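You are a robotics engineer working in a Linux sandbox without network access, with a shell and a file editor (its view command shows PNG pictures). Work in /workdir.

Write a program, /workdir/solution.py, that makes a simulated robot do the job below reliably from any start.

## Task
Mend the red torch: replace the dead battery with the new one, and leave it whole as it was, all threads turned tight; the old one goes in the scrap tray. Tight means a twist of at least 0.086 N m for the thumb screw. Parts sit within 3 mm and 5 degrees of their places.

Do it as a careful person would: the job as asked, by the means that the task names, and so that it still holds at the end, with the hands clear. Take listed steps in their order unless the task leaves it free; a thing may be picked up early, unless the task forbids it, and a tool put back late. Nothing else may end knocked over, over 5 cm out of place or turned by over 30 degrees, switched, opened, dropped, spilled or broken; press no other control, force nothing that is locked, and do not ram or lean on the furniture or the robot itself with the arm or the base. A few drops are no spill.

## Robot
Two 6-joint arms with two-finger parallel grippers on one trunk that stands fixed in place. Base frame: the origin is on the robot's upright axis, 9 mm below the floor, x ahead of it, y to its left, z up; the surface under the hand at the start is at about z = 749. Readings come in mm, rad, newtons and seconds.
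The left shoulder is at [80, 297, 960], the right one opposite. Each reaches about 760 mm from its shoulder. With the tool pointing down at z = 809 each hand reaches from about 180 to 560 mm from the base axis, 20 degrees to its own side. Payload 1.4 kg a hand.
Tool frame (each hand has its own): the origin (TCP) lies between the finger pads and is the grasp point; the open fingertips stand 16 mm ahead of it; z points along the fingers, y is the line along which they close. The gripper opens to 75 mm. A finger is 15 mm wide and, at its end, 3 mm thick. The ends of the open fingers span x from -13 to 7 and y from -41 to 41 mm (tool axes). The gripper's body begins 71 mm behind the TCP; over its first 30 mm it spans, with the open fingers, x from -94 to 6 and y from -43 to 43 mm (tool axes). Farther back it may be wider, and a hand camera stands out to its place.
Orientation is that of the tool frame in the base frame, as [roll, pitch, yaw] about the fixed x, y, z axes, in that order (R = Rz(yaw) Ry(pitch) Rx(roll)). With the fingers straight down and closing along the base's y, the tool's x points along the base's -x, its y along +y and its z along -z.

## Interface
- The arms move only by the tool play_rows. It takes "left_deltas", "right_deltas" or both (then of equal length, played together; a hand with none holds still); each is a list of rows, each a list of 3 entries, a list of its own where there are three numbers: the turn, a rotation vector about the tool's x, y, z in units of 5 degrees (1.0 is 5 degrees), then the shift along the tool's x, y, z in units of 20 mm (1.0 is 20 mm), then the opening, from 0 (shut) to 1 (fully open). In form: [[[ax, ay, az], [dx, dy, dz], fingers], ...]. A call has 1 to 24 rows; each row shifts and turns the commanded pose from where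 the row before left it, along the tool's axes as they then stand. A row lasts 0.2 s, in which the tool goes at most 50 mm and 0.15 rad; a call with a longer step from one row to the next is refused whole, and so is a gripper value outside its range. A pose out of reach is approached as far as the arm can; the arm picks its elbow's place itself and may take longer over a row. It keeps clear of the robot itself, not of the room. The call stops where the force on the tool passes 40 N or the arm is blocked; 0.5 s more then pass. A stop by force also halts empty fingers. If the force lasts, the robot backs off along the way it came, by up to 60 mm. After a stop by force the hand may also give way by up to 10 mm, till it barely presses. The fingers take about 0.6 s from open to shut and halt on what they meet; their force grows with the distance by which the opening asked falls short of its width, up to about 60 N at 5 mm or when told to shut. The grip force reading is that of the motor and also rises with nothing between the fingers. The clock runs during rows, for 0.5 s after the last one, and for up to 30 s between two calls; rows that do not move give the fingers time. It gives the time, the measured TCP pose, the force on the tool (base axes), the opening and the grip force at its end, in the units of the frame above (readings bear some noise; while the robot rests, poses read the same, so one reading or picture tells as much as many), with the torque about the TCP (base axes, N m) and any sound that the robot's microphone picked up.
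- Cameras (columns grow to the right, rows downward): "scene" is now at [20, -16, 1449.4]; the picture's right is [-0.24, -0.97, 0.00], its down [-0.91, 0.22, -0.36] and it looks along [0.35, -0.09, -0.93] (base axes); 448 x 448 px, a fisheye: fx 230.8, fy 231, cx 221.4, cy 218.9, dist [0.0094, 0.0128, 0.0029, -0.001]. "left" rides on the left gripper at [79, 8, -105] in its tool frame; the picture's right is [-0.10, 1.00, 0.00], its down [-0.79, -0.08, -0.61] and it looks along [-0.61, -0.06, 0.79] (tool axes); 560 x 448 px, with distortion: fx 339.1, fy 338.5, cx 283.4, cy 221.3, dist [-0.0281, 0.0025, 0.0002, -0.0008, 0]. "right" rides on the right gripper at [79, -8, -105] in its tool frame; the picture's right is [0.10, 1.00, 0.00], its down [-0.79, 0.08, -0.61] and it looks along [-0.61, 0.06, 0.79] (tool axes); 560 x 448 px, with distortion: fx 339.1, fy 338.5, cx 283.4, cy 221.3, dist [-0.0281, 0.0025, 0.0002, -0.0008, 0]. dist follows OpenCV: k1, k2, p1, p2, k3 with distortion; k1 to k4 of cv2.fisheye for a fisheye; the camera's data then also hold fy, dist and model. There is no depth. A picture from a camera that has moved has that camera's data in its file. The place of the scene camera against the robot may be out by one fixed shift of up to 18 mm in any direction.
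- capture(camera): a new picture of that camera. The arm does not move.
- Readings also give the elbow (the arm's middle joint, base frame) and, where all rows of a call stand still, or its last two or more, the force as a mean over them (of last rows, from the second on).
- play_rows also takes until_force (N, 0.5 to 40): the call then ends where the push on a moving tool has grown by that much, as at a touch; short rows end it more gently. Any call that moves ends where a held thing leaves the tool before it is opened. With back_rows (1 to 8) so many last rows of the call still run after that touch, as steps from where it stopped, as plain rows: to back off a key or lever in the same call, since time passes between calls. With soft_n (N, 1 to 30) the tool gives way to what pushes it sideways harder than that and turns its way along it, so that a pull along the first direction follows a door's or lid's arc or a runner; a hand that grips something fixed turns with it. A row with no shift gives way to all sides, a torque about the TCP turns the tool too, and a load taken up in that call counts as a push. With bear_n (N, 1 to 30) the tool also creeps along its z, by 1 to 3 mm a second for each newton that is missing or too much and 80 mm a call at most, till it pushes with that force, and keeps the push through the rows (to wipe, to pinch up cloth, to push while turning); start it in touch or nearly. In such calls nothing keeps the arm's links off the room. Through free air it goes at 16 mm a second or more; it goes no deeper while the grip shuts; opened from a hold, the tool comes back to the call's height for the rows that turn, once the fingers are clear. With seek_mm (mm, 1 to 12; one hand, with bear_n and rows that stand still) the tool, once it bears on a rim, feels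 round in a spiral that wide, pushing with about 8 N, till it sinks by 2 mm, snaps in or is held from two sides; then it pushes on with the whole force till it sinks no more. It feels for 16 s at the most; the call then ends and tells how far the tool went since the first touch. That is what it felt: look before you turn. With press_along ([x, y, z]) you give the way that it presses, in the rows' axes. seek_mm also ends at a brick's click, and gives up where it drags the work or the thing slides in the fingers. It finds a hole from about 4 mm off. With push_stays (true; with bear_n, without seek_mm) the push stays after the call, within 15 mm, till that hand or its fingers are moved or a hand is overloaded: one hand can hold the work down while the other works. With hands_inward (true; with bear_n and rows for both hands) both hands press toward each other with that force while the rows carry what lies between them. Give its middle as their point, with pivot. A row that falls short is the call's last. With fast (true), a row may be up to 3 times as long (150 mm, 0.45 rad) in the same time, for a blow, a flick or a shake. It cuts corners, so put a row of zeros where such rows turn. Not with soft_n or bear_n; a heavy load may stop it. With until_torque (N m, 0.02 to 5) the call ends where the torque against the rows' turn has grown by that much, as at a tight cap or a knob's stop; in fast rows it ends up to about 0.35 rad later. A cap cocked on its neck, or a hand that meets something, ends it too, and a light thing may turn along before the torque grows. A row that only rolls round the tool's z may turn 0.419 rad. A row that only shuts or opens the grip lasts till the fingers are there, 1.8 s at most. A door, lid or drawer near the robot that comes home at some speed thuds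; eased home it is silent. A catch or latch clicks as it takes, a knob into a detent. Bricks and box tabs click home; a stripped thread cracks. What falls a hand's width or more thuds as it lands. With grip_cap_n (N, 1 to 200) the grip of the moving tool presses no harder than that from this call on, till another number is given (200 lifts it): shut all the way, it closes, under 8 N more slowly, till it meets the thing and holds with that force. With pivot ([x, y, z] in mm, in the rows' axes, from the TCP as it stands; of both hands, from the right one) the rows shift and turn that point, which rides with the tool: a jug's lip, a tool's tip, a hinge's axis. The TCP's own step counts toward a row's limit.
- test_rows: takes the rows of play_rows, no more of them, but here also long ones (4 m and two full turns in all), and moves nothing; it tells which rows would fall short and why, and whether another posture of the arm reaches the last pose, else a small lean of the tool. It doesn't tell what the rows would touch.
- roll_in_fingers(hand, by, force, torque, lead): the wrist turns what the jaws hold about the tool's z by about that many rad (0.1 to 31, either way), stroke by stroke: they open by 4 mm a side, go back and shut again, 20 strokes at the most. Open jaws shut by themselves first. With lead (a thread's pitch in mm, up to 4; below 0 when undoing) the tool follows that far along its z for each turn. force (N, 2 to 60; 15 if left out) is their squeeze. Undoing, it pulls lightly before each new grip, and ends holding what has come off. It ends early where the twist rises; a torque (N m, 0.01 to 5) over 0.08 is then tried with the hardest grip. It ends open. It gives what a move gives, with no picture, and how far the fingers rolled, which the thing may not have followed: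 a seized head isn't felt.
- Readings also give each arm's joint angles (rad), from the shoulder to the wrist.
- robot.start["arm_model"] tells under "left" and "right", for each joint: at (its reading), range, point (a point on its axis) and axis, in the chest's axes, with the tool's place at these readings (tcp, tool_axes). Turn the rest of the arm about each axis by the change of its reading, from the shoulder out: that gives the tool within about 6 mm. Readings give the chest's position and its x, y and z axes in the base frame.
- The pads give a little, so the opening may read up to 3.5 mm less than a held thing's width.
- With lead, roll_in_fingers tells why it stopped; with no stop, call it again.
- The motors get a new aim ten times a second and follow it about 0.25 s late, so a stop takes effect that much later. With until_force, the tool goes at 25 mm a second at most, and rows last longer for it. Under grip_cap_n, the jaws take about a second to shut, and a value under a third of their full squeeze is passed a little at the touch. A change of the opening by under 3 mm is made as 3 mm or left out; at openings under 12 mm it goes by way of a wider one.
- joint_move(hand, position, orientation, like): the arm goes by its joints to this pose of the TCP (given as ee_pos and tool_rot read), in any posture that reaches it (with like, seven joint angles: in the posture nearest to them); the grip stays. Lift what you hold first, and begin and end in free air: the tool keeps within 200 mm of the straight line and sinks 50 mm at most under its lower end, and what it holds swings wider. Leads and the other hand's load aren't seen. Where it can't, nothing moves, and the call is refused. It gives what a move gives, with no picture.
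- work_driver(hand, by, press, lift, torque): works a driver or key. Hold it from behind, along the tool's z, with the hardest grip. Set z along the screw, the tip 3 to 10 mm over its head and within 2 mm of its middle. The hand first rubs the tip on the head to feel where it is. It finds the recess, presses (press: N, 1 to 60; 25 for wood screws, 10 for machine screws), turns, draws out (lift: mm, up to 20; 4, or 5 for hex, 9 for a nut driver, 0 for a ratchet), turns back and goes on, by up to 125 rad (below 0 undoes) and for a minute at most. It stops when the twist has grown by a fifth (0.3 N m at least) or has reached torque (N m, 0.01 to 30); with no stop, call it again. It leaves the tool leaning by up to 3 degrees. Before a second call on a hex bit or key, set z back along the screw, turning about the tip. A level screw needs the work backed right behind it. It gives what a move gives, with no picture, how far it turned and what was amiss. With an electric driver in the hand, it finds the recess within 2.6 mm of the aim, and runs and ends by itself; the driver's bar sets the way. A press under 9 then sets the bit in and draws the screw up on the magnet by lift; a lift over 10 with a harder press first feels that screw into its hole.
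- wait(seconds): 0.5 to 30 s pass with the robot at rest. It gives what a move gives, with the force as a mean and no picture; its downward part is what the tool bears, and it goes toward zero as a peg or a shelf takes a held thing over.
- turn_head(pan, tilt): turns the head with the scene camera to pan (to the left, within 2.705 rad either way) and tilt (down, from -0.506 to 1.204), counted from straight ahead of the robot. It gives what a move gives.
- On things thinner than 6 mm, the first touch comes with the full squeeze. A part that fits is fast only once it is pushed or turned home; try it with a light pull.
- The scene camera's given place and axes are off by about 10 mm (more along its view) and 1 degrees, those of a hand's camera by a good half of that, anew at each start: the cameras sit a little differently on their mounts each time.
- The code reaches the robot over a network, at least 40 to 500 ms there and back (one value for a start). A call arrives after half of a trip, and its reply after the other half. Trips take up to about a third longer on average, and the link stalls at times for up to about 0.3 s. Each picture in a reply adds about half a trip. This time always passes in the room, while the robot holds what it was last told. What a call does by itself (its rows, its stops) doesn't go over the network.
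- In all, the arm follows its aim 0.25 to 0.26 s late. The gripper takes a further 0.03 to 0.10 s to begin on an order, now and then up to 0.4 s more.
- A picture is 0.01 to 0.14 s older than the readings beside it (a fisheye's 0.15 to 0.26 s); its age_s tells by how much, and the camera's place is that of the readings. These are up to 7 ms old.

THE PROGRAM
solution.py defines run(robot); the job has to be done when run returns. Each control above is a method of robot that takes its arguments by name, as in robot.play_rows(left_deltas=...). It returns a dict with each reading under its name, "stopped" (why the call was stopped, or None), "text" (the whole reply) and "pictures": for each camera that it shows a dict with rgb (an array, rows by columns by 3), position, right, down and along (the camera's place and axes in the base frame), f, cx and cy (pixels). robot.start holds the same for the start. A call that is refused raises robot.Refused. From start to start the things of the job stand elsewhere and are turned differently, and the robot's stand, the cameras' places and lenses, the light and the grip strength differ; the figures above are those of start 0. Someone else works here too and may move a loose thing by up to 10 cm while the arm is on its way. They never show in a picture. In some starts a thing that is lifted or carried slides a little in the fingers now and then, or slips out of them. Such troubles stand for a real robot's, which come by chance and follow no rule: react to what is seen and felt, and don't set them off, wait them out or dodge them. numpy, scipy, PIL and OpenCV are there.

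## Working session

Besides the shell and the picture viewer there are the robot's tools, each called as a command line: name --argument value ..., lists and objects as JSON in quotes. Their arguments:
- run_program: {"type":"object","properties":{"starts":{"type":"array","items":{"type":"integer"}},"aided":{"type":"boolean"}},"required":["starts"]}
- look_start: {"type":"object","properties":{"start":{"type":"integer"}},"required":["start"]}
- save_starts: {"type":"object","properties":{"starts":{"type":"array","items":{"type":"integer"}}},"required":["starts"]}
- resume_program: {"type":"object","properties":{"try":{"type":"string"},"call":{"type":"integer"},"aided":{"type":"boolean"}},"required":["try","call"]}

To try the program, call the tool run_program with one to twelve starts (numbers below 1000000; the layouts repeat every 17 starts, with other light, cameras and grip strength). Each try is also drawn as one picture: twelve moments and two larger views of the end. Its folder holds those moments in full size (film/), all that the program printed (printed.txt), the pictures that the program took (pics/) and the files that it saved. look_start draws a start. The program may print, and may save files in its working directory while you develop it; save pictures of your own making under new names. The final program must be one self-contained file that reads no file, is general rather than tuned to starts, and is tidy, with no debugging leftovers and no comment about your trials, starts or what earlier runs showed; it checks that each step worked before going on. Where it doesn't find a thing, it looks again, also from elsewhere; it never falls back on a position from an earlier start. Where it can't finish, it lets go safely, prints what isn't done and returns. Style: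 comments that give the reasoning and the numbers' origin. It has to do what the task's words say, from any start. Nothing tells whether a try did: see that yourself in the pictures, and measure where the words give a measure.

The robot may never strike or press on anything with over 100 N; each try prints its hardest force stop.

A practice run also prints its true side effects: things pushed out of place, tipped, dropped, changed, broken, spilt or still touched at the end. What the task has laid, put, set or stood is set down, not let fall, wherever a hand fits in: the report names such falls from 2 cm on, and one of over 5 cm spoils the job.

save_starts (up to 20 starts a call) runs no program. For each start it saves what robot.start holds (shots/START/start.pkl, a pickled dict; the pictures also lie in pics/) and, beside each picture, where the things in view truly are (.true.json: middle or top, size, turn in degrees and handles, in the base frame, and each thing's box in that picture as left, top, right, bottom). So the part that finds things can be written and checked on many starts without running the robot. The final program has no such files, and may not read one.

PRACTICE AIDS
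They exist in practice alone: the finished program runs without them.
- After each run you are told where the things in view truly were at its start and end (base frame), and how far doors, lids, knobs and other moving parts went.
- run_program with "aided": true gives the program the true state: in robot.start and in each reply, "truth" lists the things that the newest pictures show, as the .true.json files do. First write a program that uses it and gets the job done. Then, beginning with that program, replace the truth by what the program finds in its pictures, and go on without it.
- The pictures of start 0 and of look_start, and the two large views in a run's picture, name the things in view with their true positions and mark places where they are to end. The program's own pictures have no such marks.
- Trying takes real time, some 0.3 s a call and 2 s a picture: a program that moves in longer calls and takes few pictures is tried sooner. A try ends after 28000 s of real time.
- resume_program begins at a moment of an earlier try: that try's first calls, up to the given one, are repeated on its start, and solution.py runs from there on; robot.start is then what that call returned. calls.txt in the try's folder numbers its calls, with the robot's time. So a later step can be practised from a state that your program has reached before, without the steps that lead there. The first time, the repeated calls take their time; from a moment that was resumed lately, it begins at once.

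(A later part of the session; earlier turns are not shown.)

run_program --starts '[1,8,109,184,220,172,177,183]' --aided true

```text
start 1: the program ran to its end; ended at 1064 s after 649 calls; force stops 0; side effects: none; picture: runs/072_start1/film.png
truly, at the start (base frame, mm): new battery middle [636.0, 26.0, 747.0], turned -160.0 degrees; case cover middle [467.0, 171.0, 791.0], turned -47.0 degrees; grip clip middle [477.0, 230.0, 775.0], turned -47.0 degrees; thumb screw middle [387.0, 235.0, 790.0], turned -47.0 degrees; thumb screw middle [484.0, 132.0, 790.0], turned -47.0 degrees; scrap tray top [500.0, -67.0, 736.0], turned -47.0 degrees; torch body middle [467.0, 171.0, 769.0], turned -47.0 degrees; scrap tray middle [500.0, -67.0, 744.0], turned -47.0 degrees; leaflet middle [627.0, 430.0, 864.0], turned -44.0 degrees
truly, at the end (base frame, mm): case cover middle [466.0, 171.0, 791.0], turned -47.0 degrees; grip clip middle [477.0, 230.0, 775.0], turned -47.0 degrees; thumb screw middle [483.0, 132.0, 790.0], turned -41.0 degrees; dead battery middle [500.0, -66.0, 751.0], turned -47.0 degrees; scrap tray top [500.0, -67.0, 736.0], turned -47.0 degrees; brown mailer right lid wing middle [194.0, 565.0, 733.0], turned to 0.0 degrees (shut 90.0, open 0.0); leaflet middle [627.0, 430.0, 864.0], turned -44.0 degrees; scrap tray middle [500.0, -67.0, 744.0], turned -47.0 degrees; brown mailer lid middle [130.0, 635.0, 733.0], turned to -0.0 degrees (shut 90.0, open 0.0); brown mailer back wall middle [70.0, 579.0, 733.0], turned to -0.0 degrees (shut 90.0, open 0.0); torch body middle [466.0, 171.0, 769.0], turned -47.0 degrees; brown mailer tuck flap middle [186.0, 688.0, 733.0], turned to -0.0 degrees (shut 90.0, open 0.0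); brown mailer middle [10.0, 522.0, 733.0], turned -47.0 degrees; brown mailer front wall middle [-51.0, 465.0, 733.0], turned to 0.0 degrees (shut 90.0, open 0.0); leaflet middle [315.0, 829.0, 864.0], turned -47.0 degrees
truly, parts that move: brown mailer lid turns from 90 (shut) to 0 (open) degrees: -0 at the start, -0 to -0 on the way, -0 at the end; brown mailer back wall turns from 90 (shut) to 0 (open) degrees: -0 at the start, -0 to -0 on the way, -0 at the end; brown mailer tuck flap turns from 90 (shut) to 0 (open) degrees: -0 at the start, -0 to -0 on the way, -0 at the end; brown mailer front wall turns from 90 (shut) to 0 (open) degrees: 0 at the start, 0 to 0 on the way, 0 at the end; brown mailer left lid wing turns from 90 (shut) to 0 (open) degrees: 0 at the start, 0 to 0 on the way, 0 at the end; brown mailer right inner wall turns from 90 (shut) to 0 (open) degrees: -0 at the start, -0 to -0 on the way, -0 at the end; brown mailer right lid wing turns from 90 (shut) to 0 (open) degrees: 0 at the start, 0 to 0 on the way, 0 at the end; brown mailer right back ear turns from 90 (shut) to 0 (open) degrees: 0 at the start, 0 to 0 on the way, 0 at the end

start 8: the program ran to its end; ended at 873 s after 649 calls; force stops 0; side effects: none; picture: runs/072_start8/film.png
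truly, at the start (base frame, mm): new battery middle [467.0, 218.0, 753.0], turned -5.0 degrees; case cover middle [386.0, 132.0, 797.0], turned -44.0 degrees; grip clip middle [393.0, 191.0, 781.0], turned -44.0 degrees; thumb screw middle [302.0, 192.0, 796.0], turned -44.0 degrees; thumb screw middle [405.0, 94.0, 796.0], turned -44.0 degrees; scrap tray top [581.0, -4.0, 742.0], turned -3.0 degrees; torch body middle [386.0, 132.0, 775.0], turned -44.0 degrees; leaflet middle [603.0, 346.0, 871.0], turned -47.0 degrees; scrap tray middle [581.0, -4.0, 750.0], turned -3.0 degrees
truly, at the end (base frame, mm): case cover middle [385.0, 132.0, 797.0], turned -44.0 degrees; grip clip middle [392.0, 191.0, 781.0], turned -43.0 degrees; thumb screw middle [301.0, 192.0, 796.0], turned -144.0 degrees; thumb screw middle [404.0, 94.0, 796.0], turned -136.0 degrees; dead battery middle [578.0, -7.0, 757.0], turned -2.0 degrees; scrap tray top [581.0, -4.0, 742.0], turned -3.0 degrees; leaflet middle [603.0, 346.0, 871.0], turned -47.0 degrees; torch body middle [385.0, 132.0, 775.0], turned -44.0 degrees; brown mailer tuck flap middle [77.0, 632.0, 739.0], turned to -0.0 degrees (shut 90.0, open 0.0); brown mailer lid middle [23.0, 576.0, 739.0], turned to -0.0 degrees (shut 90.0, open 0.0); leaflet middle [198.0, 781.0, 871.0], turned -44.0 degrees; brown mailer back wall middle [-33.0, 517.0, 739.0], turned to -0.0 degrees (shut 90.0, open 0.0); scrap tray middle [581.0, -4.0, 750.0], turned -3.0 degrees
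truly, parts that move: brown mailer tuck flap turns from 90 (shut) to 0 (open) degrees: -0 at the start, -0 to -0 on the way, -0 at the end; brown mailer lid turns from 90 (shut) to 0 (open) degrees: -0 at the start, -0 to -0 on the way, -0 at the end; brown mailer back wall turns from 90 (shut) to 0 (open) degrees: -0 at the start, -0 to -0 on the way, -0 at the end; brown mailer right lid wing turns from 90 (shut) to 0 (open) degrees: 0 at the start, 0 to 0 on the way, 0 at the end; brown mailer front wall turns from 90 (shut) to 0 (open) degrees: 0 at the start, 0 to 0 on the way, 0 at the end; brown mailer left lid wing turns from 90 (shut) to 0 (open) degrees: 0 at the start, 0 to 0 on the way, 0 at the end

start 109: the program ran to its end; ended at 997 s after 731 calls; force stops 0; side effects: none; picture: runs/072_start109/film.png
truly, at the start (base frame, mm): new battery middle [569.0, -100.0, 755.0], turned -81.0 degrees; case cover middle [427.0, 72.0, 800.0], turned -45.0 degrees; grip clip middle [436.0, 131.0, 784.0], turned -45.0 degrees; thumb screw middle [345.0, 134.0, 799.0], turned -45.0 degrees; scrap tray top [465.0, -166.0, 744.0], turned -45.0 degrees; torch body middle [427.0, 72.0, 777.0], turned -45.0 degrees; scrap tray middle [465.0, -166.0, 753.0], turned -45.0 degrees; leaflet middle [616.0, 268.0, 873.0], turned -57.0 degrees
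truly, at the end (base frame, mm): case cover middle [427.0, 72.0, 800.0], turned -46.0 degrees; grip clip middle [435.0, 131.0, 784.0], turned -46.0 degrees; thumb screw middle [444.0, 33.0, 799.0], turned -71.0 degrees; dead battery middle [465.0, -168.0, 759.0], turned -46.0 degrees; scrap tray top [465.0, -166.0, 744.0], turned -45.0 degrees; leaflet middle [260.0, 726.0, 873.0], turned -45.0 degrees; brown mailer lid middle [79.0, 527.0, 742.0], turned to -0.0 degrees (shut 90.0, open 0.0); leaflet middle [616.0, 268.0, 873.0], turned -57.0 degrees; scrap tray middle [465.0, -166.0, 753.0], turned -45.0 degrees; brown mailer back wall middle [21.0, 470.0, 742.0], turned to -0.0 degrees (shut 90.0, open 0.0); brown mailer left lid wing middle [12.0, 595.0, 742.0], turned to 0.0 degrees (shut 90.0, open 0.0); brown mailer middle [-38.0, 412.0, 742.0], turned -45.0 degrees; torch body middle [426.0, 72.0, 777.0], turned -46.0 degrees
truly, parts that move: brown mailer tuck flap turns from 90 (shut) to 0 (open) degrees: -0 at the start, -0 to -0 on the way, -0 at the end; brown mailer lid turns from 90 (shut) to 0 (open) degrees: -0 at the start, -0 to -0 on the way, -0 at the end; brown mailer back wall turns from 90 (shut) to 0 (open) degrees: -0 at the start, -0 to -0 on the way, -0 at the end; brown mailer left lid wing turns from 90 (shut) to 0 (open) degrees: 0 at the start, 0 to 0 on the way, 0 at the end; brown mailer right lid wing turns from 90 (shut) to 0 (open) degrees: 0 at the start, 0 to 0 on the way, 0 at the end; brown mailer right inner wall turns from 90 (shut) to 0 (open) degrees: -0 at the start, -0 to -0 on the way, -0 at the end; brown mailer right back ear turns from 90 (shut) to 0 (open) degrees: 0 at the start, 0 to 0 on the way, 0 at the end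; brown mailer front wall turns from 90 (shut) to 0 (open) degrees: 0 at the start, 0 to 0 on the way, 0 at the end
408 the cover isn't on its seat
477 the clip doesn't snap on

start 184: the program ran to its end; ended at 1127 s after 663 calls; force stops 0; side effects: none; picture: runs/072_start184/film.png
truly, at the start (base frame, mm): new battery middle [608.0, -30.0, 746.0], turned 146.0 degrees; case cover middle [401.0, 120.0, 790.0], turned -42.0 degrees; grip clip middle [407.0, 180.0, 774.0], turned -42.0 degrees; thumb screw middle [316.0, 178.0, 789.0], turned -42.0 degrees; thumb screw middle [421.0, 83.0, 789.0], turned -42.0 degrees; scrap tray top [453.0, -115.0, 735.0], turned -42.0 degrees; torch body middle [401.0, 120.0, 767.0], turned -42.0 degrees; scrap tray middle [453.0, -115.0, 743.0], turned -42.0 degrees; leaflet middle [631.0, 258.0, 863.0], turned -27.0 degrees
truly, at the end (base frame, mm): case cover middle [401.0, 121.0, 790.0], turned -42.0 degrees; grip clip middle [406.0, 180.0, 774.0], turned -43.0 degrees; thumb screw middle [421.0, 83.0, 789.0], turned -163.0 degrees; dead battery middle [456.0, -115.0, 750.0], turned -42.0 degrees; scrap tray top [453.0, -115.0, 735.0], turned -42.0 degrees; scrap tray middle [453.0, -115.0, 743.0], turned -42.0 degrees; leaflet middle [631.0, 258.0, 863.0], turned -27.0 degrees; brown mailer tuck flap middle [80.0, 613.0, 732.0], turned to -0.0 degrees (shut 90.0, open 0.0); torch body middle [401.0, 120.0, 767.0], turned -42.0 degrees; brown mailer lid middle [28.0, 555.0, 732.0], turned to -0.0 degrees (shut 90.0, open 0.0); leaflet middle [197.0, 764.0, 863.0], turned -42.0 degrees; brown mailer back wall middle [-27.0, 495.0, 732.0], turned to -0.0 degrees (shut 90.0, open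 0.0)
truly, parts that move: brown mailer tuck flap turns from 90 (shut) to 0 (open) degrees: -0 at the start, -0 to -0 on the way, -0 at the end; brown mailer lid turns from 90 (shut) to 0 (open) degrees: -0 at the start, -0 to -0 on the way, -0 at the end; brown mailer back wall turns from 90 (shut) to 0 (open) degrees: -0 at the start, -0 to -0 on the way, -0 at the end; brown mailer right lid wing turns from 90 (shut) to 0 (open) degrees: 0 at the start, 0 to 0 on the way, 0 at the end; brown mailer right inner wall turns from 90 (shut) to 0 (open) degrees: -0 at the start, -0 to -0 on the way, -0 at the end; brown mailer front wall turns from 90 (shut) to 0 (open) degrees: 0 at the start, 0 to 0 on the way, 0 at the end; brown mailer right wall top turns from 90 (shut) to 0 (open) degrees: -0 at the start, -0 to -0 on the way, -0 at the end; brown mailer right back ear turns from 90 (shut) to 0 (open) degrees: 0 at the start, 0 to 0 on the way, 0 at the end
262  stopped in row 2 (right hand): the held thing left the tool

start 220: the program ran to its end; ended at 1141 s after 808 calls; force stops 0; side effects: none; picture: runs/072_start220/film.png
truly, at the start (base frame, mm): new battery middle [599.0, -186.0, 762.0], turned 76.0 degrees; case cover middle [455.0, -59.0, 807.0], turned -83.0 degrees; grip clip middle [498.0, -18.0, 790.0], turned -83.0 degrees; thumb screw middle [429.0, 41.0, 806.0], turned -83.0 degrees; scrap tray top [340.0, -270.0, 751.0], turned -83.0 degrees; scrap tray middle [340.0, -270.0, 760.0], turned -83.0 degrees; brown mailer right outer wall middle [309.0, 381.0, 749.0], turned to -0.0 degrees (shut 90.0, open 0.0); brown mailer right wall top middle [313.0, 346.0, 749.0], turned to -0.0 degrees (shut 90.0,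 open 0.0); brown mailer right front ear middle [226.0, 384.0, 749.0], turned to -0.0 degrees (shut 90.0, open 0.0); torch body middle [455.0, -59.0, 784.0], turned -83.0 degrees; brown mailer middle [295.0, 495.0, 749.0], turned -83.0 degrees; brown mailer right back ear middle [388.0, 403.0, 749.0], turned to 0.0 degrees (shut 90.0, open 0.0); brown mailer front wall middle [213.0, 485.0, 749.0], turned to 0.0 degrees (shut 90.0, open 0.0); brown mailer right inner wall middle [317.0, 313.0, 749.0], turned to -0.0 degrees (shut 90.0, open 0.0); brown mailer back wall middle [378.0, 505.0, 749.0], turned to -0.0 degrees (shut 90.0, open 0.0); brown mailer right lid wing middle [470.0, 420.0, 749.0], turned to 0.0 degrees (shut 90.0, open 0.0)
truly, at the end (base frame, mm): case cover middle [455.0, -58.0, 807.0], turned -83.0 degrees; grip clip middle [497.0, -17.0, 790.0], turned -83.0 degrees; thumb screw middle [428.0, 41.0, 806.0], turned -126.0 degrees; thumb screw middle [445.0, -100.0, 806.0], turned -72.0 degrees; dead battery middle [339.0, -274.0, 766.0], turned -83.0 degrees; scrap tray top [340.0, -270.0, 751.0], turned -83.0 degrees; brown mailer right outer wall middle [309.0, 381.0, 749.0], turned to -0.0 degrees (shut 90.0, open 0.0); brown mailer right wall top middle [313.0, 346.0, 749.0], turned to -0.0 degrees (shut 90.0, open 0.0); brown mailer right back ear middle [388.0, 403.0, 749.0], turned to 0.0 degrees (shut 90.0, open 0.0); scrap tray middle [340.0, -270.0, 760.0], turned -83.0 degrees; brown mailer middle [295.0, 495.0, 749.0], turned -83.0 degrees; brown mailer right front ear middle [226.0, 384.0, 749.0], turned to -0.0 degrees (shut 90.0, open 0.0); brown mailer right inner wall middle [317.0, 313.0, 749.0], turned to -0.0 degrees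 (shut 90.0, open 0.0); brown mailer back wall middle [378.0, 505.0, 749.0], turned to -0.0 degrees (shut 90.0, open 0.0); brown mailer front wall middle [213.0, 485.0, 749.0], turned to 0.0 degrees (shut 90.0, open 0.0); brown mailer right lid wing middle [470.0, 420.0, 749.0], turned to 0.0 degrees (shut 90.0, open 0.0)
truly, parts that move: brown mailer right outer wall turns from 90 (shut) to 0 (open) degrees: -0 at the start, -0 to -0 on the way, -0 at the end; brown mailer right wall top turns from 90 (shut) to 0 (open) degrees: -0 at the start, -0 to -0 on the way, -0 at the end; brown mailer right front ear turns from 90 (shut) to 0 (open) degrees: -0 at the start, -0 to -0 on the way, -0 at the end; brown mailer right back ear turns from 90 (shut) to 0 (open) degrees: 0 at the start, 0 to 0 on the way, 0 at the end; brown mailer front wall turns from 90 (shut) to 0 (open) degrees: 0 at the start, 0 to 0 on the way, 0 at the end; brown mailer right inner wall turns from 90 (shut) to 0 (open) degrees: -0 at the start, -0 to -0 on the way, -0 at the end; brown mailer back wall turns from 90 (shut) to 0 (open) degrees: -0 at the start, -0 to -0 on the way, -0 at the end; brown mailer right lid wing turns from 90 (shut) to 0 (open) degrees: 0 at the start, 0 to 0 on the way, 0 at the end
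326 m stopped in row 8 (left hand): the held thing left the tool

start 172: the program ran to its end; ended at 1057 s after 729 calls; force stops 0; side effects: none; picture: runs/072_start172/film.png
truly, at the start (base frame, mm): new battery middle [685.0, -13.0, 755.0], turned -2.0 degrees; case cover middle [500.0, 73.0, 800.0], turned -41.0 degrees; grip clip middle [504.0, 133.0, 784.0], turned -41.0 degrees; thumb screw middle [414.0, 130.0, 799.0], turned -41.0 degrees; thumb screw middle [521.0, 36.0, 799.0], turned -41.0 degrees; scrap tray top [555.0, -161.0, 744.0], turned -41.0 degrees; brown mailer right inner wall middle [149.0, 257.0, 742.0], turned to -0.0 degrees (shut 90.0, open 0.0); torch body middle [500.0, 73.0, 777.0], turned -41.0 degrees; brown mailer right lid wing middle [191.0, 439.0, 742.0], turned to 0.0 degrees (shut 90.0, open 0.0); scrap tray middle [555.0, -161.0, 753.0], turned -41.0 degrees; brown mailer front wall middle [-44.0, 317.0, 742.0], turned to 0.0 degrees (shut 90.0, open 0.0); brown mailer lid middle [120.0, 502.0, 742.0], turned to -0.0 degrees (shut 90.0, open 0.0); leaflet middle [707.0, 242.0, 873.0], turned -51.0 degrees
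truly, at the end (base frame, mm): case cover middle [500.0, 73.0, 800.0], turned -41.0 degrees; grip clip middle [504.0, 133.0, 784.0], turned -41.0 degrees; thumb screw middle [520.0, 36.0, 799.0], turned -44.0 degrees; dead battery middle [553.0, -162.0, 760.0], turned -41.0 degrees; scrap tray top [555.0, -161.0, 744.0], turned -41.0 degrees; brown mailer right lid wing middle [191.0, 439.0, 742.0], turned to 0.0 degrees (shut 90.0, open 0.0); brown mailer tuck flap middle [171.0, 560.0, 742.0], turned to -0.0 degrees (shut 90.0, open 0.0); brown mailer lid middle [120.0, 502.0, 742.0], turned to -0.0 degrees (shut 90.0, open 0.0); brown mailer right inner wall middle [149.0, 257.0, 742.0], turned to -0.0 degrees (shut 90.0, open 0.0); leaflet middle [285.0, 714.0, 873.0], turned -41.0 degrees; brown mailer left back ear middle [-12.0, 508.0, 742.0], turned to 0.0 degrees (shut 90.0, open 0.0); scrap tray middle [555.0, -161.0, 753.0], turned -41.0 degrees; brown mailer front wall middle [-44.0, 317.0, 742.0], turned to 0.0 degrees (shut 90.0, open 0.0); brown mailer left outer wall middle [-75.0, 455.0, 742.0], turned to -0.0 degrees (shut 90.0, open 0.0)
truly, parts that move: brown mailer right inner wall turns from 90 (shut) to 0 (open) degrees: -0 at the start, -0 to -0 on the way, -0 at the end; brown mailer right lid wing turns from 90 (shut) to 0 (open) degrees: 0 at the start, 0 to 0 on the way, 0 at the end; brown mailer front wall turns from 90 (shut) to 0 (open) degrees: 0 at the start, 0 to 0 on the way, 0 at the end; brown mailer lid turns from 90 (shut) to 0 (open) degrees: -0 at the start, -0 to -0 on the way, -0 at the end; brown mailer tuck flap turns from 90 (shut) to 0 (open) degrees: -0 at the start, -0 to -0 on the way, -0 at the end; brown mailer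 left lid wing turns from 90 (shut) to 0 (open) degrees: 0 at the start, 0 to 0 on the way, 0 at the end; brown mailer left back ear turns from 90 (shut) to 0 (open) degrees: 0 at the start, 0 to 0 on the way, 0 at the end; brown mailer right wall top turns from 90 (shut) to 0 (open) degrees: -0 at the start, -0 to -0 on the way, -0 at the end

start 177: the program ran to its end; ended at 1008 s after 652 calls; force stops 0; side effects: none; picture: runs/072_start177/film.png
truly, at the start (base frame, mm): new battery middle [569.0, -100.0, 745.0], turned -81.0 degrees; case cover middle [427.0, 72.0, 790.0], turned -45.0 degrees; grip clip middle [436.0, 131.0, 773.0], turned -45.0 degrees; thumb screw middle [345.0, 134.0, 789.0], turned -45.0 degrees; thumb screw middle [445.0, 33.0, 789.0], turned -45.0 degrees; scrap tray top [465.0, -166.0, 734.0], turned -45.0 degrees; torch body middle [427.0, 72.0, 767.0], turned -45.0 degrees; scrap tray middle [465.0, -166.0, 743.0], turned -45.0 degrees; leaflet middle [616.0, 268.0, 863.0], turned -57.0 degrees
truly, at the end (base frame, mm): case cover middle [427.0, 72.0, 790.0], turned -46.0 degrees; grip clip middle [435.0, 131.0, 773.0], turned -46.0 degrees; thumb screw middle [345.0, 135.0, 789.0], turned -177.0 degrees; thumb screw middle [444.0, 33.0, 789.0], turned -88.0 degrees; dead battery middle [465.0, -165.0, 749.0], turned -46.0 degrees; scrap tray top [465.0, -166.0, 734.0], turned -45.0 degrees; brown mailer tuck flap middle [134.0, 582.0, 732.0], turned to -0.0 degrees (shut 90.0, open 0.0); leaflet middle [260.0, 726.0, 863.0], turned -45.0 degrees; brown mailer lid middle [79.0, 527.0, 732.0], turned to -0.0 degrees (shut 90.0, open 0.0); scrap tray middle [465.0, -166.0, 743.0], turned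 -45.0 degrees; leaflet middle [616.0, 268.0, 863.0], turned -57.0 degrees; brown mailer back wall middle [21.0, 470.0, 732.0], turned to -0.0 degrees (shut 90.0, open 0.0); brown mailer middle [-38.0, 412.0, 732.0], turned -45.0 degrees; brown mailer left lid wing middle [12.0, 595.0, 732.0], turned to 0.0 degrees (shut 90.0, open 0.0); torch body middle [427.0, 72.0, 767.0], turned -46.0 degrees
truly, parts that move: brown mailer tuck flap turns from 90 (shut) to 0 (open) degrees: -0 at the start, -0 to -0 on the way, -0 at the end; brown mailer lid turns from 90 (shut) to 0 (open) degrees: -0 at the start, -0 to -0 on the way, -0 at the end; brown mailer back wall turns from 90 (shut) to 0 (open) degrees: -0 at the start, -0 to -0 on the way, -0 at the end; brown mailer left lid wing turns from 90 (shut) to 0 (open) degrees: 0 at the start, 0 to 0 on the way, 0 at the end; brown mailer right lid wing turns from 90 (shut) to 0 (open) degrees: 0 at the start, 0 to 0 on the way, 0 at the end; brown mailer right inner wall turns from 90 (shut) to 0 (open) degrees: -0 at the start, -0 to -0 on the way, -0 at the end; brown mailer right wall top turns from 90 (shut) to 0 (open) degrees: -0 at the start, -0 to -0 on the way, -0 at the end; brown mailer right outer wall turns from 90 (shut) to 0 (open) degrees: -0 at the start, -0 to -0 on the way, -0 at the end

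start 183: the program ran to its end; ended at 1116 s after 732 calls; force stops 0; side effects: none; picture: runs/072_start183/film.png
truly, at the start (base frame, mm): new battery middle [717.0, 6.0, 765.0], turned 4.0 degrees; case cover middle [478.0, 69.0, 809.0], turned -42.0 degrees; grip clip middle [483.0, 128.0, 793.0], turned -42.0 degrees; thumb screw middle [392.0, 126.0, 808.0], turned -42.0 degrees; scrap tray top [532.0, -166.0, 754.0], turned -42.0 degrees; torch body middle [478.0, 69.0, 786.0], turned -42.0 degrees; scrap tray middle [532.0, -166.0, 762.0], turned -42.0 degrees
truly, at the end (base frame, mm): case cover middle [477.0, 69.0, 809.0], turned -41.0 degrees; grip clip middle [482.0, 128.0, 793.0], turned -41.0 degrees; thumb screw middle [498.0, 32.0, 808.0], turned -49.0 degrees; dead battery middle [532.0, -171.0, 769.0], turned -42.0 degrees; scrap tray top [532.0, -166.0, 754.0], turned -42.0 degrees; brown mailer lid middle [100.0, 500.0, 751.0], turned to -0.0 degrees (shut 90.0, open 0.0); leaflet middle [267.0, 710.0, 882.0], turned -42.0 degrees; brown mailer left lid wing middle [29.0, 563.0, 751.0], turned to 0.0 degrees (shut 90.0, open 0.0); scrap tray middle [532.0, -166.0, 762.0], turned -42.0 degrees; brown mailer left back ear middle [-32.0, 506.0, 751.0], turned to 0.0 degrees (shut 90.0, open 0.0); brown mailer front wall middle [-64.0, 315.0, 751.0], turned to 0.0 degrees (shut 90.0, open 0.0)
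truly, parts that move: brown mailer tuck flap turns from 90 (shut) to 0 (open) degrees: -0 at the start, -0 to -0 on the way, -0 at the end; brown mailer lid turns from 90 (shut) to 0 (open) degrees: -0 at the start, -0 to -0 on the way, -0 at the end; brown mailer left lid wing turns from 90 (shut) to 0 (open) degrees: 0 at the start, 0 to 0 on the way, 0 at the end; brown mailer left back ear turns from 90 (shut) to 0 (open) degrees: 0 at the start, 0 to 0 on the way, 0 at the end; brown mailer right lid wing turns from 90 (shut) to 0 (open) degrees: 0 at the start, 0 to 0 on the way, 0 at the end; brown mailer right inner wall turns from 90 (shut) to 0 (open) degrees: -0 at the start, -0 to -0 on the way, -0 at the end; brown mailer right back ear turns from 90 (shut) to 0 (open) degrees: 0 at the start, 0 to 0 on the way, 0 at the end; brown mailer back wall turns from 90 (shut) to 0 (open) degrees: -0 at the start, -0 to -0 on the way, -0 at the end
```

```bash
cd /workdir; cp -r src /tmp/src_072; wc -l src/*.py; cat dev/build.py; cat dev/x_all.py
```

```text
   102 src/10_geometry.py
    67 src/15_kinematics.py
   107 src/20_shapes.py
   152 src/25_models.py
   297 src/30_pictures.py
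   193 src/40_belief.py
   302 src/50_arms.py
   251 src/55_seeing.py
   145 src/60_planning.py
   195 src/70_handling.py
   164 src/80_screws.py
   145 src/85_opening.py
   127 src/87_closing.py
    94 src/88_recovery.py
    67 src/90_job.py
  2408 total
"""build.py final | build.py script.py [run call]"""
import sys,glob,pickle,base64,re
parts=[open(f).read().rstrip('\n')+'\n' for f in sorted(glob.glob('/workdir/src/*.py'))]
s='\n\n'.join(parts)
if sys.argv[1]=='final':
    s=''.join(l for l in s.splitlines(True) if not l.rstrip().endswith('#DEV'))
else:
    s+='\n'+open('/workdir/dev/hooks.py').read()
    r=[]
    for a in sys.argv[2:]:  # 059_6:439
        run,n=a.split(':');n=int(n);d='/workdir/runs/'+run.replace('_','_start')
        step=max([int(k) for c,k in re.findall(r'== SNAP (\d+) (\d+) ',open(d+'/trace.txt').read()) if int(c)<=n],default=0)
        r.append((n,base64.b64encode(pickle.load(open(d+'/snaps.pkl','rb'))[n]).decode(),step))
    s+=f'RESUME={r!r}\n'+open(sys.argv[1]).read()
open('/workdir/solution.py','w').write(s)
compile(s,'solution.py','exec')
def main(rig,b,L,R):
    if DEV.n: attempt(rig,'recover',recover,remedy=free_hands)
    work(rig,STEPS[DEV.step:]);L.look();dev_true('screw','clip','cover','body');withdraw(rig)
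```

```bash
cd /workdir; cat src/10_geometry.py src/15_kinematics.py src/20_shapes.py src/25_models.py
```

```text
import contextlib
import functools
import itertools
import re
from typing import NamedTuple

import cv2
import numpy as np
from scipy.optimize import lsq_linear
from scipy.spatial import ConvexHull, KDTree
from scipy.spatial.transform import Rotation

# ---------------------------------------------------------------------------------------------
# Poses are 4 x 4 matrices, lengths are mm, angles are degrees unless a name says otherwise.
# ---------------------------------------------------------------------------------------------

DEG = np.pi / 180
UP = np.array([0.0, 0.0, 1.0])


def shift(x=0.0, y=0.0, z=0.0):
    T = np.eye(4)
    T[:3, 3] = x, y, z
    return T


def turn(axis, degrees):
    i, j = {"x": (1, 2), "y": (2, 0), "z": (0, 1)}[axis]
    T = np.eye(4)
    T[i, i] = T[j, j] = np.cos(degrees * DEG)
    T[j, i] = np.sin(degrees * DEG)
    T[i, j] = -T[j, i]
    return T


def inv(T):
    out = np.eye(4)
    out[:3, :3] = T[:3, :3].T
    out[:3, 3] = -T[:3, :3].T @ T[:3, 3]
    return out


def from_vector(v):
    """The pose of six numbers: a shift in mm and a rotation vector in degrees."""
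    T = shift(*v[:3])
    T[:3, :3] = cv2.Rodrigues(np.asarray(v[3:6], float) * DEG)[0]
    return T


def to_vector(T):
    return np.r_[T[:3, 3], Rotation.from_matrix(T[:3, :3]).as_rotvec() / DEG]


def apply(T, points):
    """Points moved by one pose, or a list of points moved by each of many poses."""
    return np.asarray(points, float) @ np.swapaxes(T[..., :3, :3], -1, -2) + (T[..., None, :3, 3] if T.ndim > 2 else T[:3, 3])


def between(A, B, share):
    """A pose on the straight way from A to B."""
    T = A @ from_vector(np.r_[0, 0, 0, to_vector(inv(A) @ B)[3:] * share])
    T[:3, 3] += (B[:3, 3] - A[:3, 3]) * share
    return T


def line(A, B, mm, degrees):
    """The straight way from A to B in steps no longer than given."""
    v = to_vector(inv(A) @ B)
    n = int(max(norm(v[:3]) / mm, norm(v[3:]) / degrees)) + 1
    return [between(A, B, (k + 1) / n) for k in range(n)]


def raised(T, height):
    return shift(0, 0, height) @ T


def bearing(v):
    return np.arctan2(v[1], v[0]) / DEG


def yaw_of(T):
    return bearing(T[:, 0])


def lean_of(T):
    return np.arccos(np.clip(T[2, 2], -1, 1)) / DEG


def wrap(degrees):
    return (degrees + 180) % 360 - 180


def norm(v):
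    return np.linalg.norm(v, axis=-1)


def unit(v):
    return v / (norm(v)[..., None] + 1e-12)


def ramp(v, zero, one):
    return np.clip((v - zero) / (one - zero), 0, 1)
# ---------------------------------------------------------------------------------------------
# Arm kinematics. Link lengths and joint ranges are those of robot.start["arm_model"].
# ---------------------------------------------------------------------------------------------

SIDE = {"left": 1, "right": -1}
WRIST = np.array([-44.0, 0.0, -166.33])  # where the last two axes meet, in the tool frame
UPPER_ARM, FOREARM, FOREARM_BEND = 264.0, np.hypot(245, 60), np.arctan2(60, 245) / DEG
JOINT_LOW = np.array([-148, -88, FOREARM_BEND + 3, -88, 2, -118])
JOINT_HIGH = np.array([173, 118, 150, 88, 178, 118])  # the elbow stops before the hand meets the shoulder
STIFFNESS = np.array([80, 80, 80, 10, 10, 10]) * DEG  # N m per degree, measured under known loads
FRICTION = np.array([0.1, 0.27, 0.15, 0.12, 0.16, 0.17])  # degrees by which a joint stops short
LEAST_BEND = 17  # a straighter elbow gains only 5 mm of reach and is read up to 12 degrees wrong
FULL_OPENING = 75.0
TIP = 16.0  # the fingertips stand this far ahead of the TCP


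def shoulder(hand):
    return np.array([60.0, 300.0 * SIDE[hand], 960.0])


def pointing(yaw, pitch=0.0, roll=0.0):
    """The tool pointing down, its camera looking toward 'yaw', the fingers swung that way by 'pitch'."""
    return turn("z", yaw) @ turn("y", -pitch) @ turn("x", roll) @ turn("y", 180)


def forward(hand, q):
    """The tool pose at joint angles q, and a point on each joint's axis and its direction."""
    s = SIDE[hand]
    chain = ((shoulder(hand), "z", -s, 0), ((20, 0, 0), "y", 1, 0), ((0, 0, UPPER_ARM), "y", 1, 90),
             ((245, 0, 60), "y", 1, 90), ((0, 0, -74), "x", s, 90), ((0, 0, 0), "z", s, 0))
    T, points, axes = np.eye(4), [], []
    for (link, axis, sign, zero), angle in zip(chain, q):
        T = T @ shift(*link) @ turn(axis, sign * (angle - zero))
        points.append(T[:3, 3])
        axes.append(sign * T[:3, "xyz".index(axis)])
    return T @ shift(*WRIST) @ turn("y", 180), np.array(points), np.array(axes)


def inverse(hand, T, least_bend=0.0):
    """Joint angles for one tool pose or many, and the mm by which the arm could stretch further.
    Where that is below 0, the angles bring the wrist as near as it gets."""
    s, R = SIDE[hand], T[..., :3, :3]
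    x, y, z = np.moveaxis(R @ WRIST + T[..., :3, 3] - shoulder(hand), -1, 0)
    azimuth = np.arctan2(y, x)
    cos, sin = np.cos(azimuth)[..., None], np.sin(azimuth)[..., None]
    ahead, aside = cos * R[..., 0, :] + sin * R[..., 1, :], cos * R[..., 1, :] - sin * R[..., 0, :]
    pitch = np.arctan2(-ahead[..., 2], -R[..., 2, 2])
    swing, roll = np.arcsin(np.clip(aside[..., 2], -1, 1)), np.arctan2(-aside[..., 0], aside[..., 1])
    out, up = np.hypot(x, y) - 20 + 74 * np.sin(pitch), z + 74 * np.cos(pitch)
    c = (out ** 2 + up ** 2 - UPPER_ARM ** 2 - FOREARM ** 2) / (2 * UPPER_ARM * FOREARM)
    bend = np.arccos(np.clip(c, -1, np.cos(least_bend * DEG)))
    q1 = (np.arctan2(out, up) - np.arctan2(FOREARM * np.sin(bend), UPPER_ARM + FOREARM * np.cos(bend))) / DEG
    q2 = bend / DEG + FOREARM_BEND
    q = [-s * azimuth / DEG, q1, q2, pitch / DEG + 180 - q1 - q2, 90 + s * swing / DEG, s * roll / DEG]
    return np.stack(q, -1), (UPPER_ARM + FOREARM) * np.cos(least_bend * DEG / 2) - np.hypot(out, up)


def jacobian(hand, q, point=0 * UP):
    """The shift and turn of a point of the tool for one degree of each joint."""
    T, points, axes = forward(hand, q)
    return np.c_[np.cross(axes, apply(T, point) - points) * DEG, axes].T


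def torques(hand, q, point):
    """The joints' torques in N m for each newton that acts on a point of the tool."""
    T, points, axes = forward(hand, q)
    return np.cross(axes, apply(T, point) - points) / 1000
# ---------------------------------------------------------------------------------------------
# Shapes: every thing is a union of coloured convex solids, so its outline can be predicted
# for any camera and fitted to the edges of a picture.
# ---------------------------------------------------------------------------------------------

ANY, RED, DARK, PALE, METAL, YELLOW, WOOD, SHADE, MIRROR, UNSURE = range(10)


class Solid:
    """The convex hull of some points. 'outline' and 'creases' weigh its two kinds of edge in a
    fit; with both at 0 it only hides what lies behind it."""

    def __init__(self, points, colour, outline=1.0, creases=0.0):
        self.points = np.asarray(points, float)
        self.colour, self.outline, self.creases = colour, outline, creases


def box(xs, ys, zs, *style):
    return Solid(list(itertools.product(xs, ys, zs)), *style)


def ring(radius, corners=24):
    a = (np.arange(corners) + 0.5) * 2 * np.pi / corners
    # The corners stand out a little, so that the polygon straddles the circle.
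    return radius * (1 + (np.pi / corners) ** 2 / 3) * np.c_[np.cos(a), np.sin(a)]


def post(x, y, radius, zs, *style, corners=24):
    return Solid([(x + u, y + v, z) for z in zs for u, v in ring(radius, corners)], *style)


def hole(x, y, radius, z):
    """A hole's mouth in a face at the height z. Pegs are aimed at it, so its edge counts double."""
    return post(x, y, radius, (z + 0.02, z + 0.06), SHADE, 2, corners=16)


def prism(outline, zs, *style):
    return Solid([(x, y, z) for z in zs for x, y in outline], *style)


class Shape:
    def __init__(self, solids):
        self.solids = solids
        self.points = np.vstack([s.points for s in solids])
        planes, edges, self.first = [], [], []
        point_count = 0
        for k, solid in enumerate(solids):
            hull = ConvexHull(solid.points)
            # The hull comes in triangles; those in one plane make one face.
            equations = hull.equations * [1, 1, 1, 0.01]
            same = norm(equations[:, None] - equations[None]) < 1e-4
            kept, face = np.unique(same.argmax(1), return_inverse=True)
            face = face + len(planes)
            self.first.append(len(planes))
            planes.extend(hull.equations[kept])
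            for a, (corners, neighbours) in enumerate(zip(hull.simplices, hull.neighbors)):
                for c, b in enumerate(neighbours):
                    if face[a] < face[b]:
                        edges.append((*(np.delete(corners, c) + point_count), face[a], face[b], k))
            point_count += len(solid.points)
        self.planes, self.edges = np.array(planes), np.array(edges)
        self.first.append(len(planes))
        self.colour, self.outline, self.creases = (
            np.array([getattr(s, key) for s in solids]) for key in ("colour", "outline", "creases"))
        self.middle = np.array([(s.points.min(0) + s.points.max(0)) / 2 for s in solids])
        self.radius = np.array([norm(s.points - m).max() for s, m in zip(solids, self.middle)])
        # Points about 10 mm apart on its edges, for keeping it clear of other things.
        ends = self.points[self.edges[:, :2]]
        skin = np.vstack([np.linspace(a, b, int(norm(a - b) / 10) + 2) for a, b in ends])
        self.skin = skin[np.unique(np.floor(skin / 7), axis=0, return_index=True)[1]]

    def gap(self, points):
        """The distance to the nearest of the points: 40 at most, less near corners, below 0 inside."""
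        outside = np.maximum(self.points.min(0) - points, points - self.points.max(0)).max(1)
        heights = points[outside < 40] @ self.planes[:, :3].T + self.planes[:, 3]
        return np.maximum.reduceat(heights, self.first[:-1], axis=1).min(initial=40)

    def cast(self, origin, rays):
        """Distance, colour and face normal where each unit ray first meets the shape."""
        distance = np.full(len(rays), np.inf)
        colour = np.full(len(rays), ANY)
        normal = np.zeros((len(rays), 3))
        to_middle = self.middle - origin
        near = norm(to_middle) ** 2 - (rays @ to_middle.T) ** 2 < self.radius ** 2
        for k in np.flatnonzero(near.any(0)):
            which = np.flatnonzero(near[:, k])
            planes = self.planes[self.first[k]:self.first[k + 1]]
            slope = rays[which] @ planes[:, :3].T + 1e-12
            t = -(planes[:, :3] @ origin + planes[:, 3]) / slope
            entries = np.where(slope < 0, t, -np.inf)
            enter, leave = entries.max(1), np.where(slope > 0, t, np.inf).min(1)
            hit = (enter < leave) & (enter > 0) & (enter < distance[which])
            distance[which[hit]], colour[which[hit]] = enter[hit], self.colour[k]
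            normal[which[hit]] = planes[entries[hit].argmax(1), :3]
        return distance, colour, normal


def cast(scene, rays):
    """Shape.cast for a list of (shape, its pose in the camera frame)."""
    distance = np.full(len(rays), np.inf)
    colour = np.full(len(rays), ANY)
    normal = np.zeros((len(rays), 3))
    for shape, T in scene:
        d, c, n = shape.cast(inv(T)[:3, 3], rays @ T[:3, :3])
        nearer = d < distance
        distance[nearer], colour[nearer], normal[nearer] = d[nearer], c[nearer], n[nearer] @ T[:3, :3].T
    return distance, colour, normal
# ---------------------------------------------------------------------------------------------
# The gripper and the things of the job. Dimensions were measured from many-view pictures.
# ---------------------------------------------------------------------------------------------

BOTH = np.array([-1.0, 1.0])


def camera_mount(hand):
    """The stated place of a hand camera in its tool frame."""
    s = SIDE[hand]
    right, along = unit(np.array([-0.0978 * s, 0.9952, 0])), unit(np.array([-0.6091, -0.0598 * s, 0.7908]))
    T = shift(79.26, 7.03, -103.7) if hand == "left" else shift(79.62, -7.62, -104.95)
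    T[:3, :3] = Rotation.from_matrix(np.c_[right, np.cross(along, right), along]).as_matrix()
    return T


def finger(with_rack):
    """One finger, its pad at y = 0 and its back toward +y. One of the two carries a rack on
    the camera's side."""
    kink = [(5.8, 0.33, -9.4), (-33.2, 0.9, -16.1), (-33.2, 5.9, -16.1), (6.87, 7.03, -12.4)]
    tip = [(x, y + t, z) for x, y, z in ((5.8, 0, 16), (-4.95, 0, 16), (-15.3, -0.2, 4)) for t in (0, 2.78)]
    back = [(6.7, 22.73, -50.1), (4.7, 24.43, -60.7)] if with_rack else [(6.8, 24.62, -54.3), (6.9, 24.54, -62.4)]
    out = [Solid(tip + kink, DARK), Solid(kink + back + [(5.8, 1, -61), (-75, 3.5, -63), (-75, 23.5, -63)], DARK)]
    if with_rack:
        out += [box((1.57, 7.95), (-33, 22), (-64.82, -72), DARK), box((-20, 9), (-36.5, 26), (-66, -80), UNSURE, 0)]
    return out


@functools.lru_cache(maxsize=None)
def gripper(hand, opening, with_edges):
    solids = [box((-94, 0.18), 42.6 * BOTH, (-71.03, -110), DARK)]
    for s in (1, -1):
        solids += [Solid((f.points + [0, opening / 2 + 0.41, 0]) * [1, s, 1], f.colour, f.outline)
                   for f in finger(s == SIDE[hand])]
    if not with_edges:
        solids = [Solid(f.points + 0.5 * np.sign(f.points - f.points.mean(0)), UNSURE, 0) for f in solids]
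    return Shape(solids)


@functools.lru_cache(maxsize=None)
def hand_points(hand, opening):
    """Points on the whole hand, from the fingertips to the wrist, for keeping it clear of things."""
    points = []
    for z in (16, 10, 4, -4, -12, -22, -34, -44, -52, -65):
        back, thickness = np.interp(z, (-52, -35, -16, 16), (-94, -55, -33, -5)), np.interp(z, (-50, -12, 4), (24, 7, 3))
        points += [(x, s * (opening / 2 + y), z) for x in np.linspace(back, 6, int(2 - back / 25))
                   for y in (0, thickness) for s in BOTH]
    points += itertools.product(np.linspace(-94, 6, 5), np.linspace(-43, 43, 4), (-71, -95))
    points += [(u - 44, v, z) for u, v in ring(30, 8) for z in (-130, -165, -200)]
    points += [(x, 0, -120) for x in (5, 30, 55)]  # the camera's rod, then its housing
    return np.vstack([points, apply(camera_mount(hand), box(11 * BOTH, 11 * BOTH, (-30, -4), DARK).points)])


# Middle and radius of balls round wrist, camera, gripper and fingers. They keep ahead of the
# robot's chest (base frame) and short of the wall at the bench's end (cradle's frame). The last
# number is how much more each needs beside the beam that carries the shoulders.
HAND_BALLS = np.array([(*WRIST, 62, 0), (85, 0, -125, 36, 18), (-50, 0, -80, 58, 25), (0, 0, -10, 50, 25)])
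CHEST_X, BEAM_TOP, WALL_X = 148, 920, 352

# The torch's frame lies in the plane where its two halves meet, on its axis and half way along
# it: x toward the lens, y toward the handle, z up.
SPLIT = 39.9  # the height of that plane over the table


def arch(x, half_width, height, corner):
    a = np.linspace(0, np.pi / 2, 7)
    return [(x, s * (half_width - corner + corner * np.cos(t)), height - corner + corner * np.sin(t))
            for s in BOTH for t in a] + [(x, s * half_width, 0) for s in BOTH]


def half_case():
    arches = [arch(-114, 27.9, 27.7, 11.7), arch(49.6, 27.9, 27.7, 11.7), arch(66.4, 31.1, 31.1, 31.1),
              arch(98.5, 38.6, 38.6, 38.6), arch(113.5, 38.8, 38.8, 38.8)]
    handle = ([(-100.5, 24), (-88.2, 24), (-86.1, 56), (-88.1, 67.6), (-98.5, 62.5)],
              [(-88.1, 56), (18.2, 56), (18.2, 67.6), (-88.1, 67.6)],
              [(33.3, 24), (48.7, 24), (24.3, 64.5), (18.2, 67.6), (13.8, 56)])
    return ([Solid(a + b, RED) for a, b in zip(arches, arches[1:])]
            + [prism(outline, (1.5, 9.2), RED) for outline in handle])


def battery_shape(colour, *extra):
    return Shape([box((-45.6, 33), 21.8 * BOTH, (0, 28.5), colour, 1, 1), box((33, 45.6), 21.8 * BOTH, (0, 28.5), DARK),
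                  *extra])


COVER_TOP, BLOCK_TOP, PEG = 27.7, 29.5, 8.5
SCREWS = {"front screw": shift(40, 0, -4.7), "rear screw": shift(-102, 0, -4.7)}  # their tips when tight
SOCKETS = {"front screw": shift(25, 0, 3), "rear screw": shift(-25, 0, 3)}  # and when they stand in the block
COVER = Shape(half_case() + [box((-32.3, 24.3), 15.2 * BOTH, (26.7, 27.8), PALE)]  # the window
              + [hole(*T[:2, 3], 2.5, COVER_TOP) for T in SCREWS.values()]
              + [box(-36 + s * np.array([26.5, 29]), (56, 68), (0, 13), RED, 0) for s in BOTH])
BODY = Shape([Solid(s.points * [1, 1, -1], RED) for s in half_case()] + [
    box((16, 36), (-30, -20), (-12, -3), UNSURE, 0),  # the switch
    Solid([(x, u, v) for x, r in ((60, 17), (80, 29), (100, 36), (114, 37)) for u, v in ring(r, 12)],
          UNSURE, 0),  # the reflector mirrors whatever is near
    box((-95.3, -81), 14 * BOTH, (-1, 12.5), RED, 0),  # the keeper's pillar and its two cheeks
    box((-95.3, -81), (11.5, 14), (12, 16.5), UNSURE, 0), box((-95.3, -81), (-11.5, -14), (12, 16.5), UNSURE, 0),
    box((14.3, 26.9), 21.2 * BOTH, (-1, 12.4), RED, 1, 1),  # the bulkhead with its white + and -
    box((17.1, 24.3), (16.3, 18.4), (12, 12.6), PALE), box((19.6, 21.7), (13.8, 21), (12, 12.6), PALE),
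    box((17.3, 23.9), (-16.3, -13), (12, 12.6), PALE)])
CRADLE = Shape([box((-125.9, 44), 40.7 * BOTH, (0, 15.9), WOOD, 1, 1),
                box((-125.9, -114.4), 29.5 * BOTH, (15.9, 28.9), WOOD, 1, 1)]
               + [box(xs, (29.5 * s, 40.7 * s), (15.9, 28.9), WOOD, 1, 1)
                  for s in BOTH for xs in ((-125.9, -83.8), (5.9, 44))])
BLOCK = Shape([box(40 * BOTH, 15 * BOTH, (0, BLOCK_TOP), WOOD, 1, 1)]
              + [hole(*T[:2, 3], 2.8, BLOCK_TOP) for T in SOCKETS.values()])
SCREW = Shape([post(0, 0, 8.85, (44.9, 45), METAL), post(0, 0, 8.85, (36, 44.9), MIRROR, 0.7),
               post(0, 0, 2, (0, 36), MIRROR, 0.7, corners=12)])
CLIP = Shape([box(25.85 * BOTH, 8.85 * BOTH, (0, 21), DARK, 1, 0.5)])
LAMP = Shape([box(26.5 * BOTH, 17 * BOTH, (0, 8.2), PALE, 1, 1)] + [hole(20.5, 10 * s, 2.13, 8.2) for s in BOTH])
KEEPER = Shape([box(18.1 * BOTH, 11 * BOTH, (0, 9.2), DARK, 1, 0.5), post(-11.3, 0, 2.8, (8, 9.3), UNSURE, 0, corners=12)])
BATTERY = battery_shape(YELLOW)
TERMINAL = np.array([40, 12, 28.5])  # the red dot on its top
DEAD_BATTERY = battery_shape(DARK, box((26, 47), (0, 23), (24, 31), UNSURE, 0))  # a crust on one terminal
TRAY = Shape([prism([(u + 59 * np.sign(u), v + 36.5 * np.sign(v)) for u, v in ring(7, 16)], (0, 24.6), METAL, 1, 1)])
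# An A3 sheet that leans back on a prop, from the middle of its foot line, with some to spare.
LEAFLET = Shape([Solid([(x, y, z) for x in 225 * BOTH for y, z in ((-8, 0), (130, 275), (200, 0))], PALE)])


def placed(shape, T):
    return [Solid(apply(T, s.points), s.colour, s.outline, s.creases) for s in shape.solids]


CLIP_SEAT, CLIP_TOP = shift(-36, 62, -8), (-36, 62, 13)
WHOLE_TORCH = Shape(CRADLE.solids + [solid for shape, T in ((BODY, shift()), (COVER, shift()), (CLIP, CLIP_SEAT),
                                                           *((SCREW, T) for T in SCREWS.values()))
                                     for solid in placed(shape, shift(0, 0, SPLIT) @ T)])


class Part(NamedTuple):
    """A part's frame lies in the middle of its foot. The jaws close along its y."""
    shape: Shape
    seat: np.ndarray  # its place in the torch's frame
    width: float
    weight: float  # N
    squeeze: float  # N
    grip: tuple  # x and z of the fingertips, chosen so that they clear the torch at the seat
    parking: tuple  # about where it waits on the bench
    offsets: tuple = (0,)  # how far short of 'grip' a stretched arm may take it


BATTERY_SEAT = shift(-34.2, 0, -17.1)
PARTS = {
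    "body": Part(BODY, shift(), 55.8, 3.0, 55, (-15, -9), (0, 0)),
    "cover": Part(COVER, shift(), 55.8, 1.5, 30, (0, 5), (-140, -150)),
    "clip": Part(CLIP, CLIP_SEAT, 17.7, 0.1, 30, (0, 10), (0, -120)),
    "lamp": Part(LAMP, shift(-0.2, 0, 12.7), 33.8, 0.2, 30, (8, 2.5), (-110, 130)),
    "keeper": Part(KEEPER, shift(-77.6, 0, 13.2), 21.6, 0.1, 40, (5, 2.5), (-150, 100)),
    "dead battery": Part(DEAD_BATTERY, BATTERY_SEAT, 43.6, 2.8, 50, (0, 19), (30, -140), (0, 12, 24, 33)),
    "new battery": Part(BATTERY, BATTERY_SEAT, 43.6, 2.8, 50, (0, 19), (30, -140), (0, 12, 24, 33)),
    **{name: Part(SCREW, T, 17, 0.1, 25, (0, 37), (-195, 0)) for name, T in SCREWS.items()},
}
```

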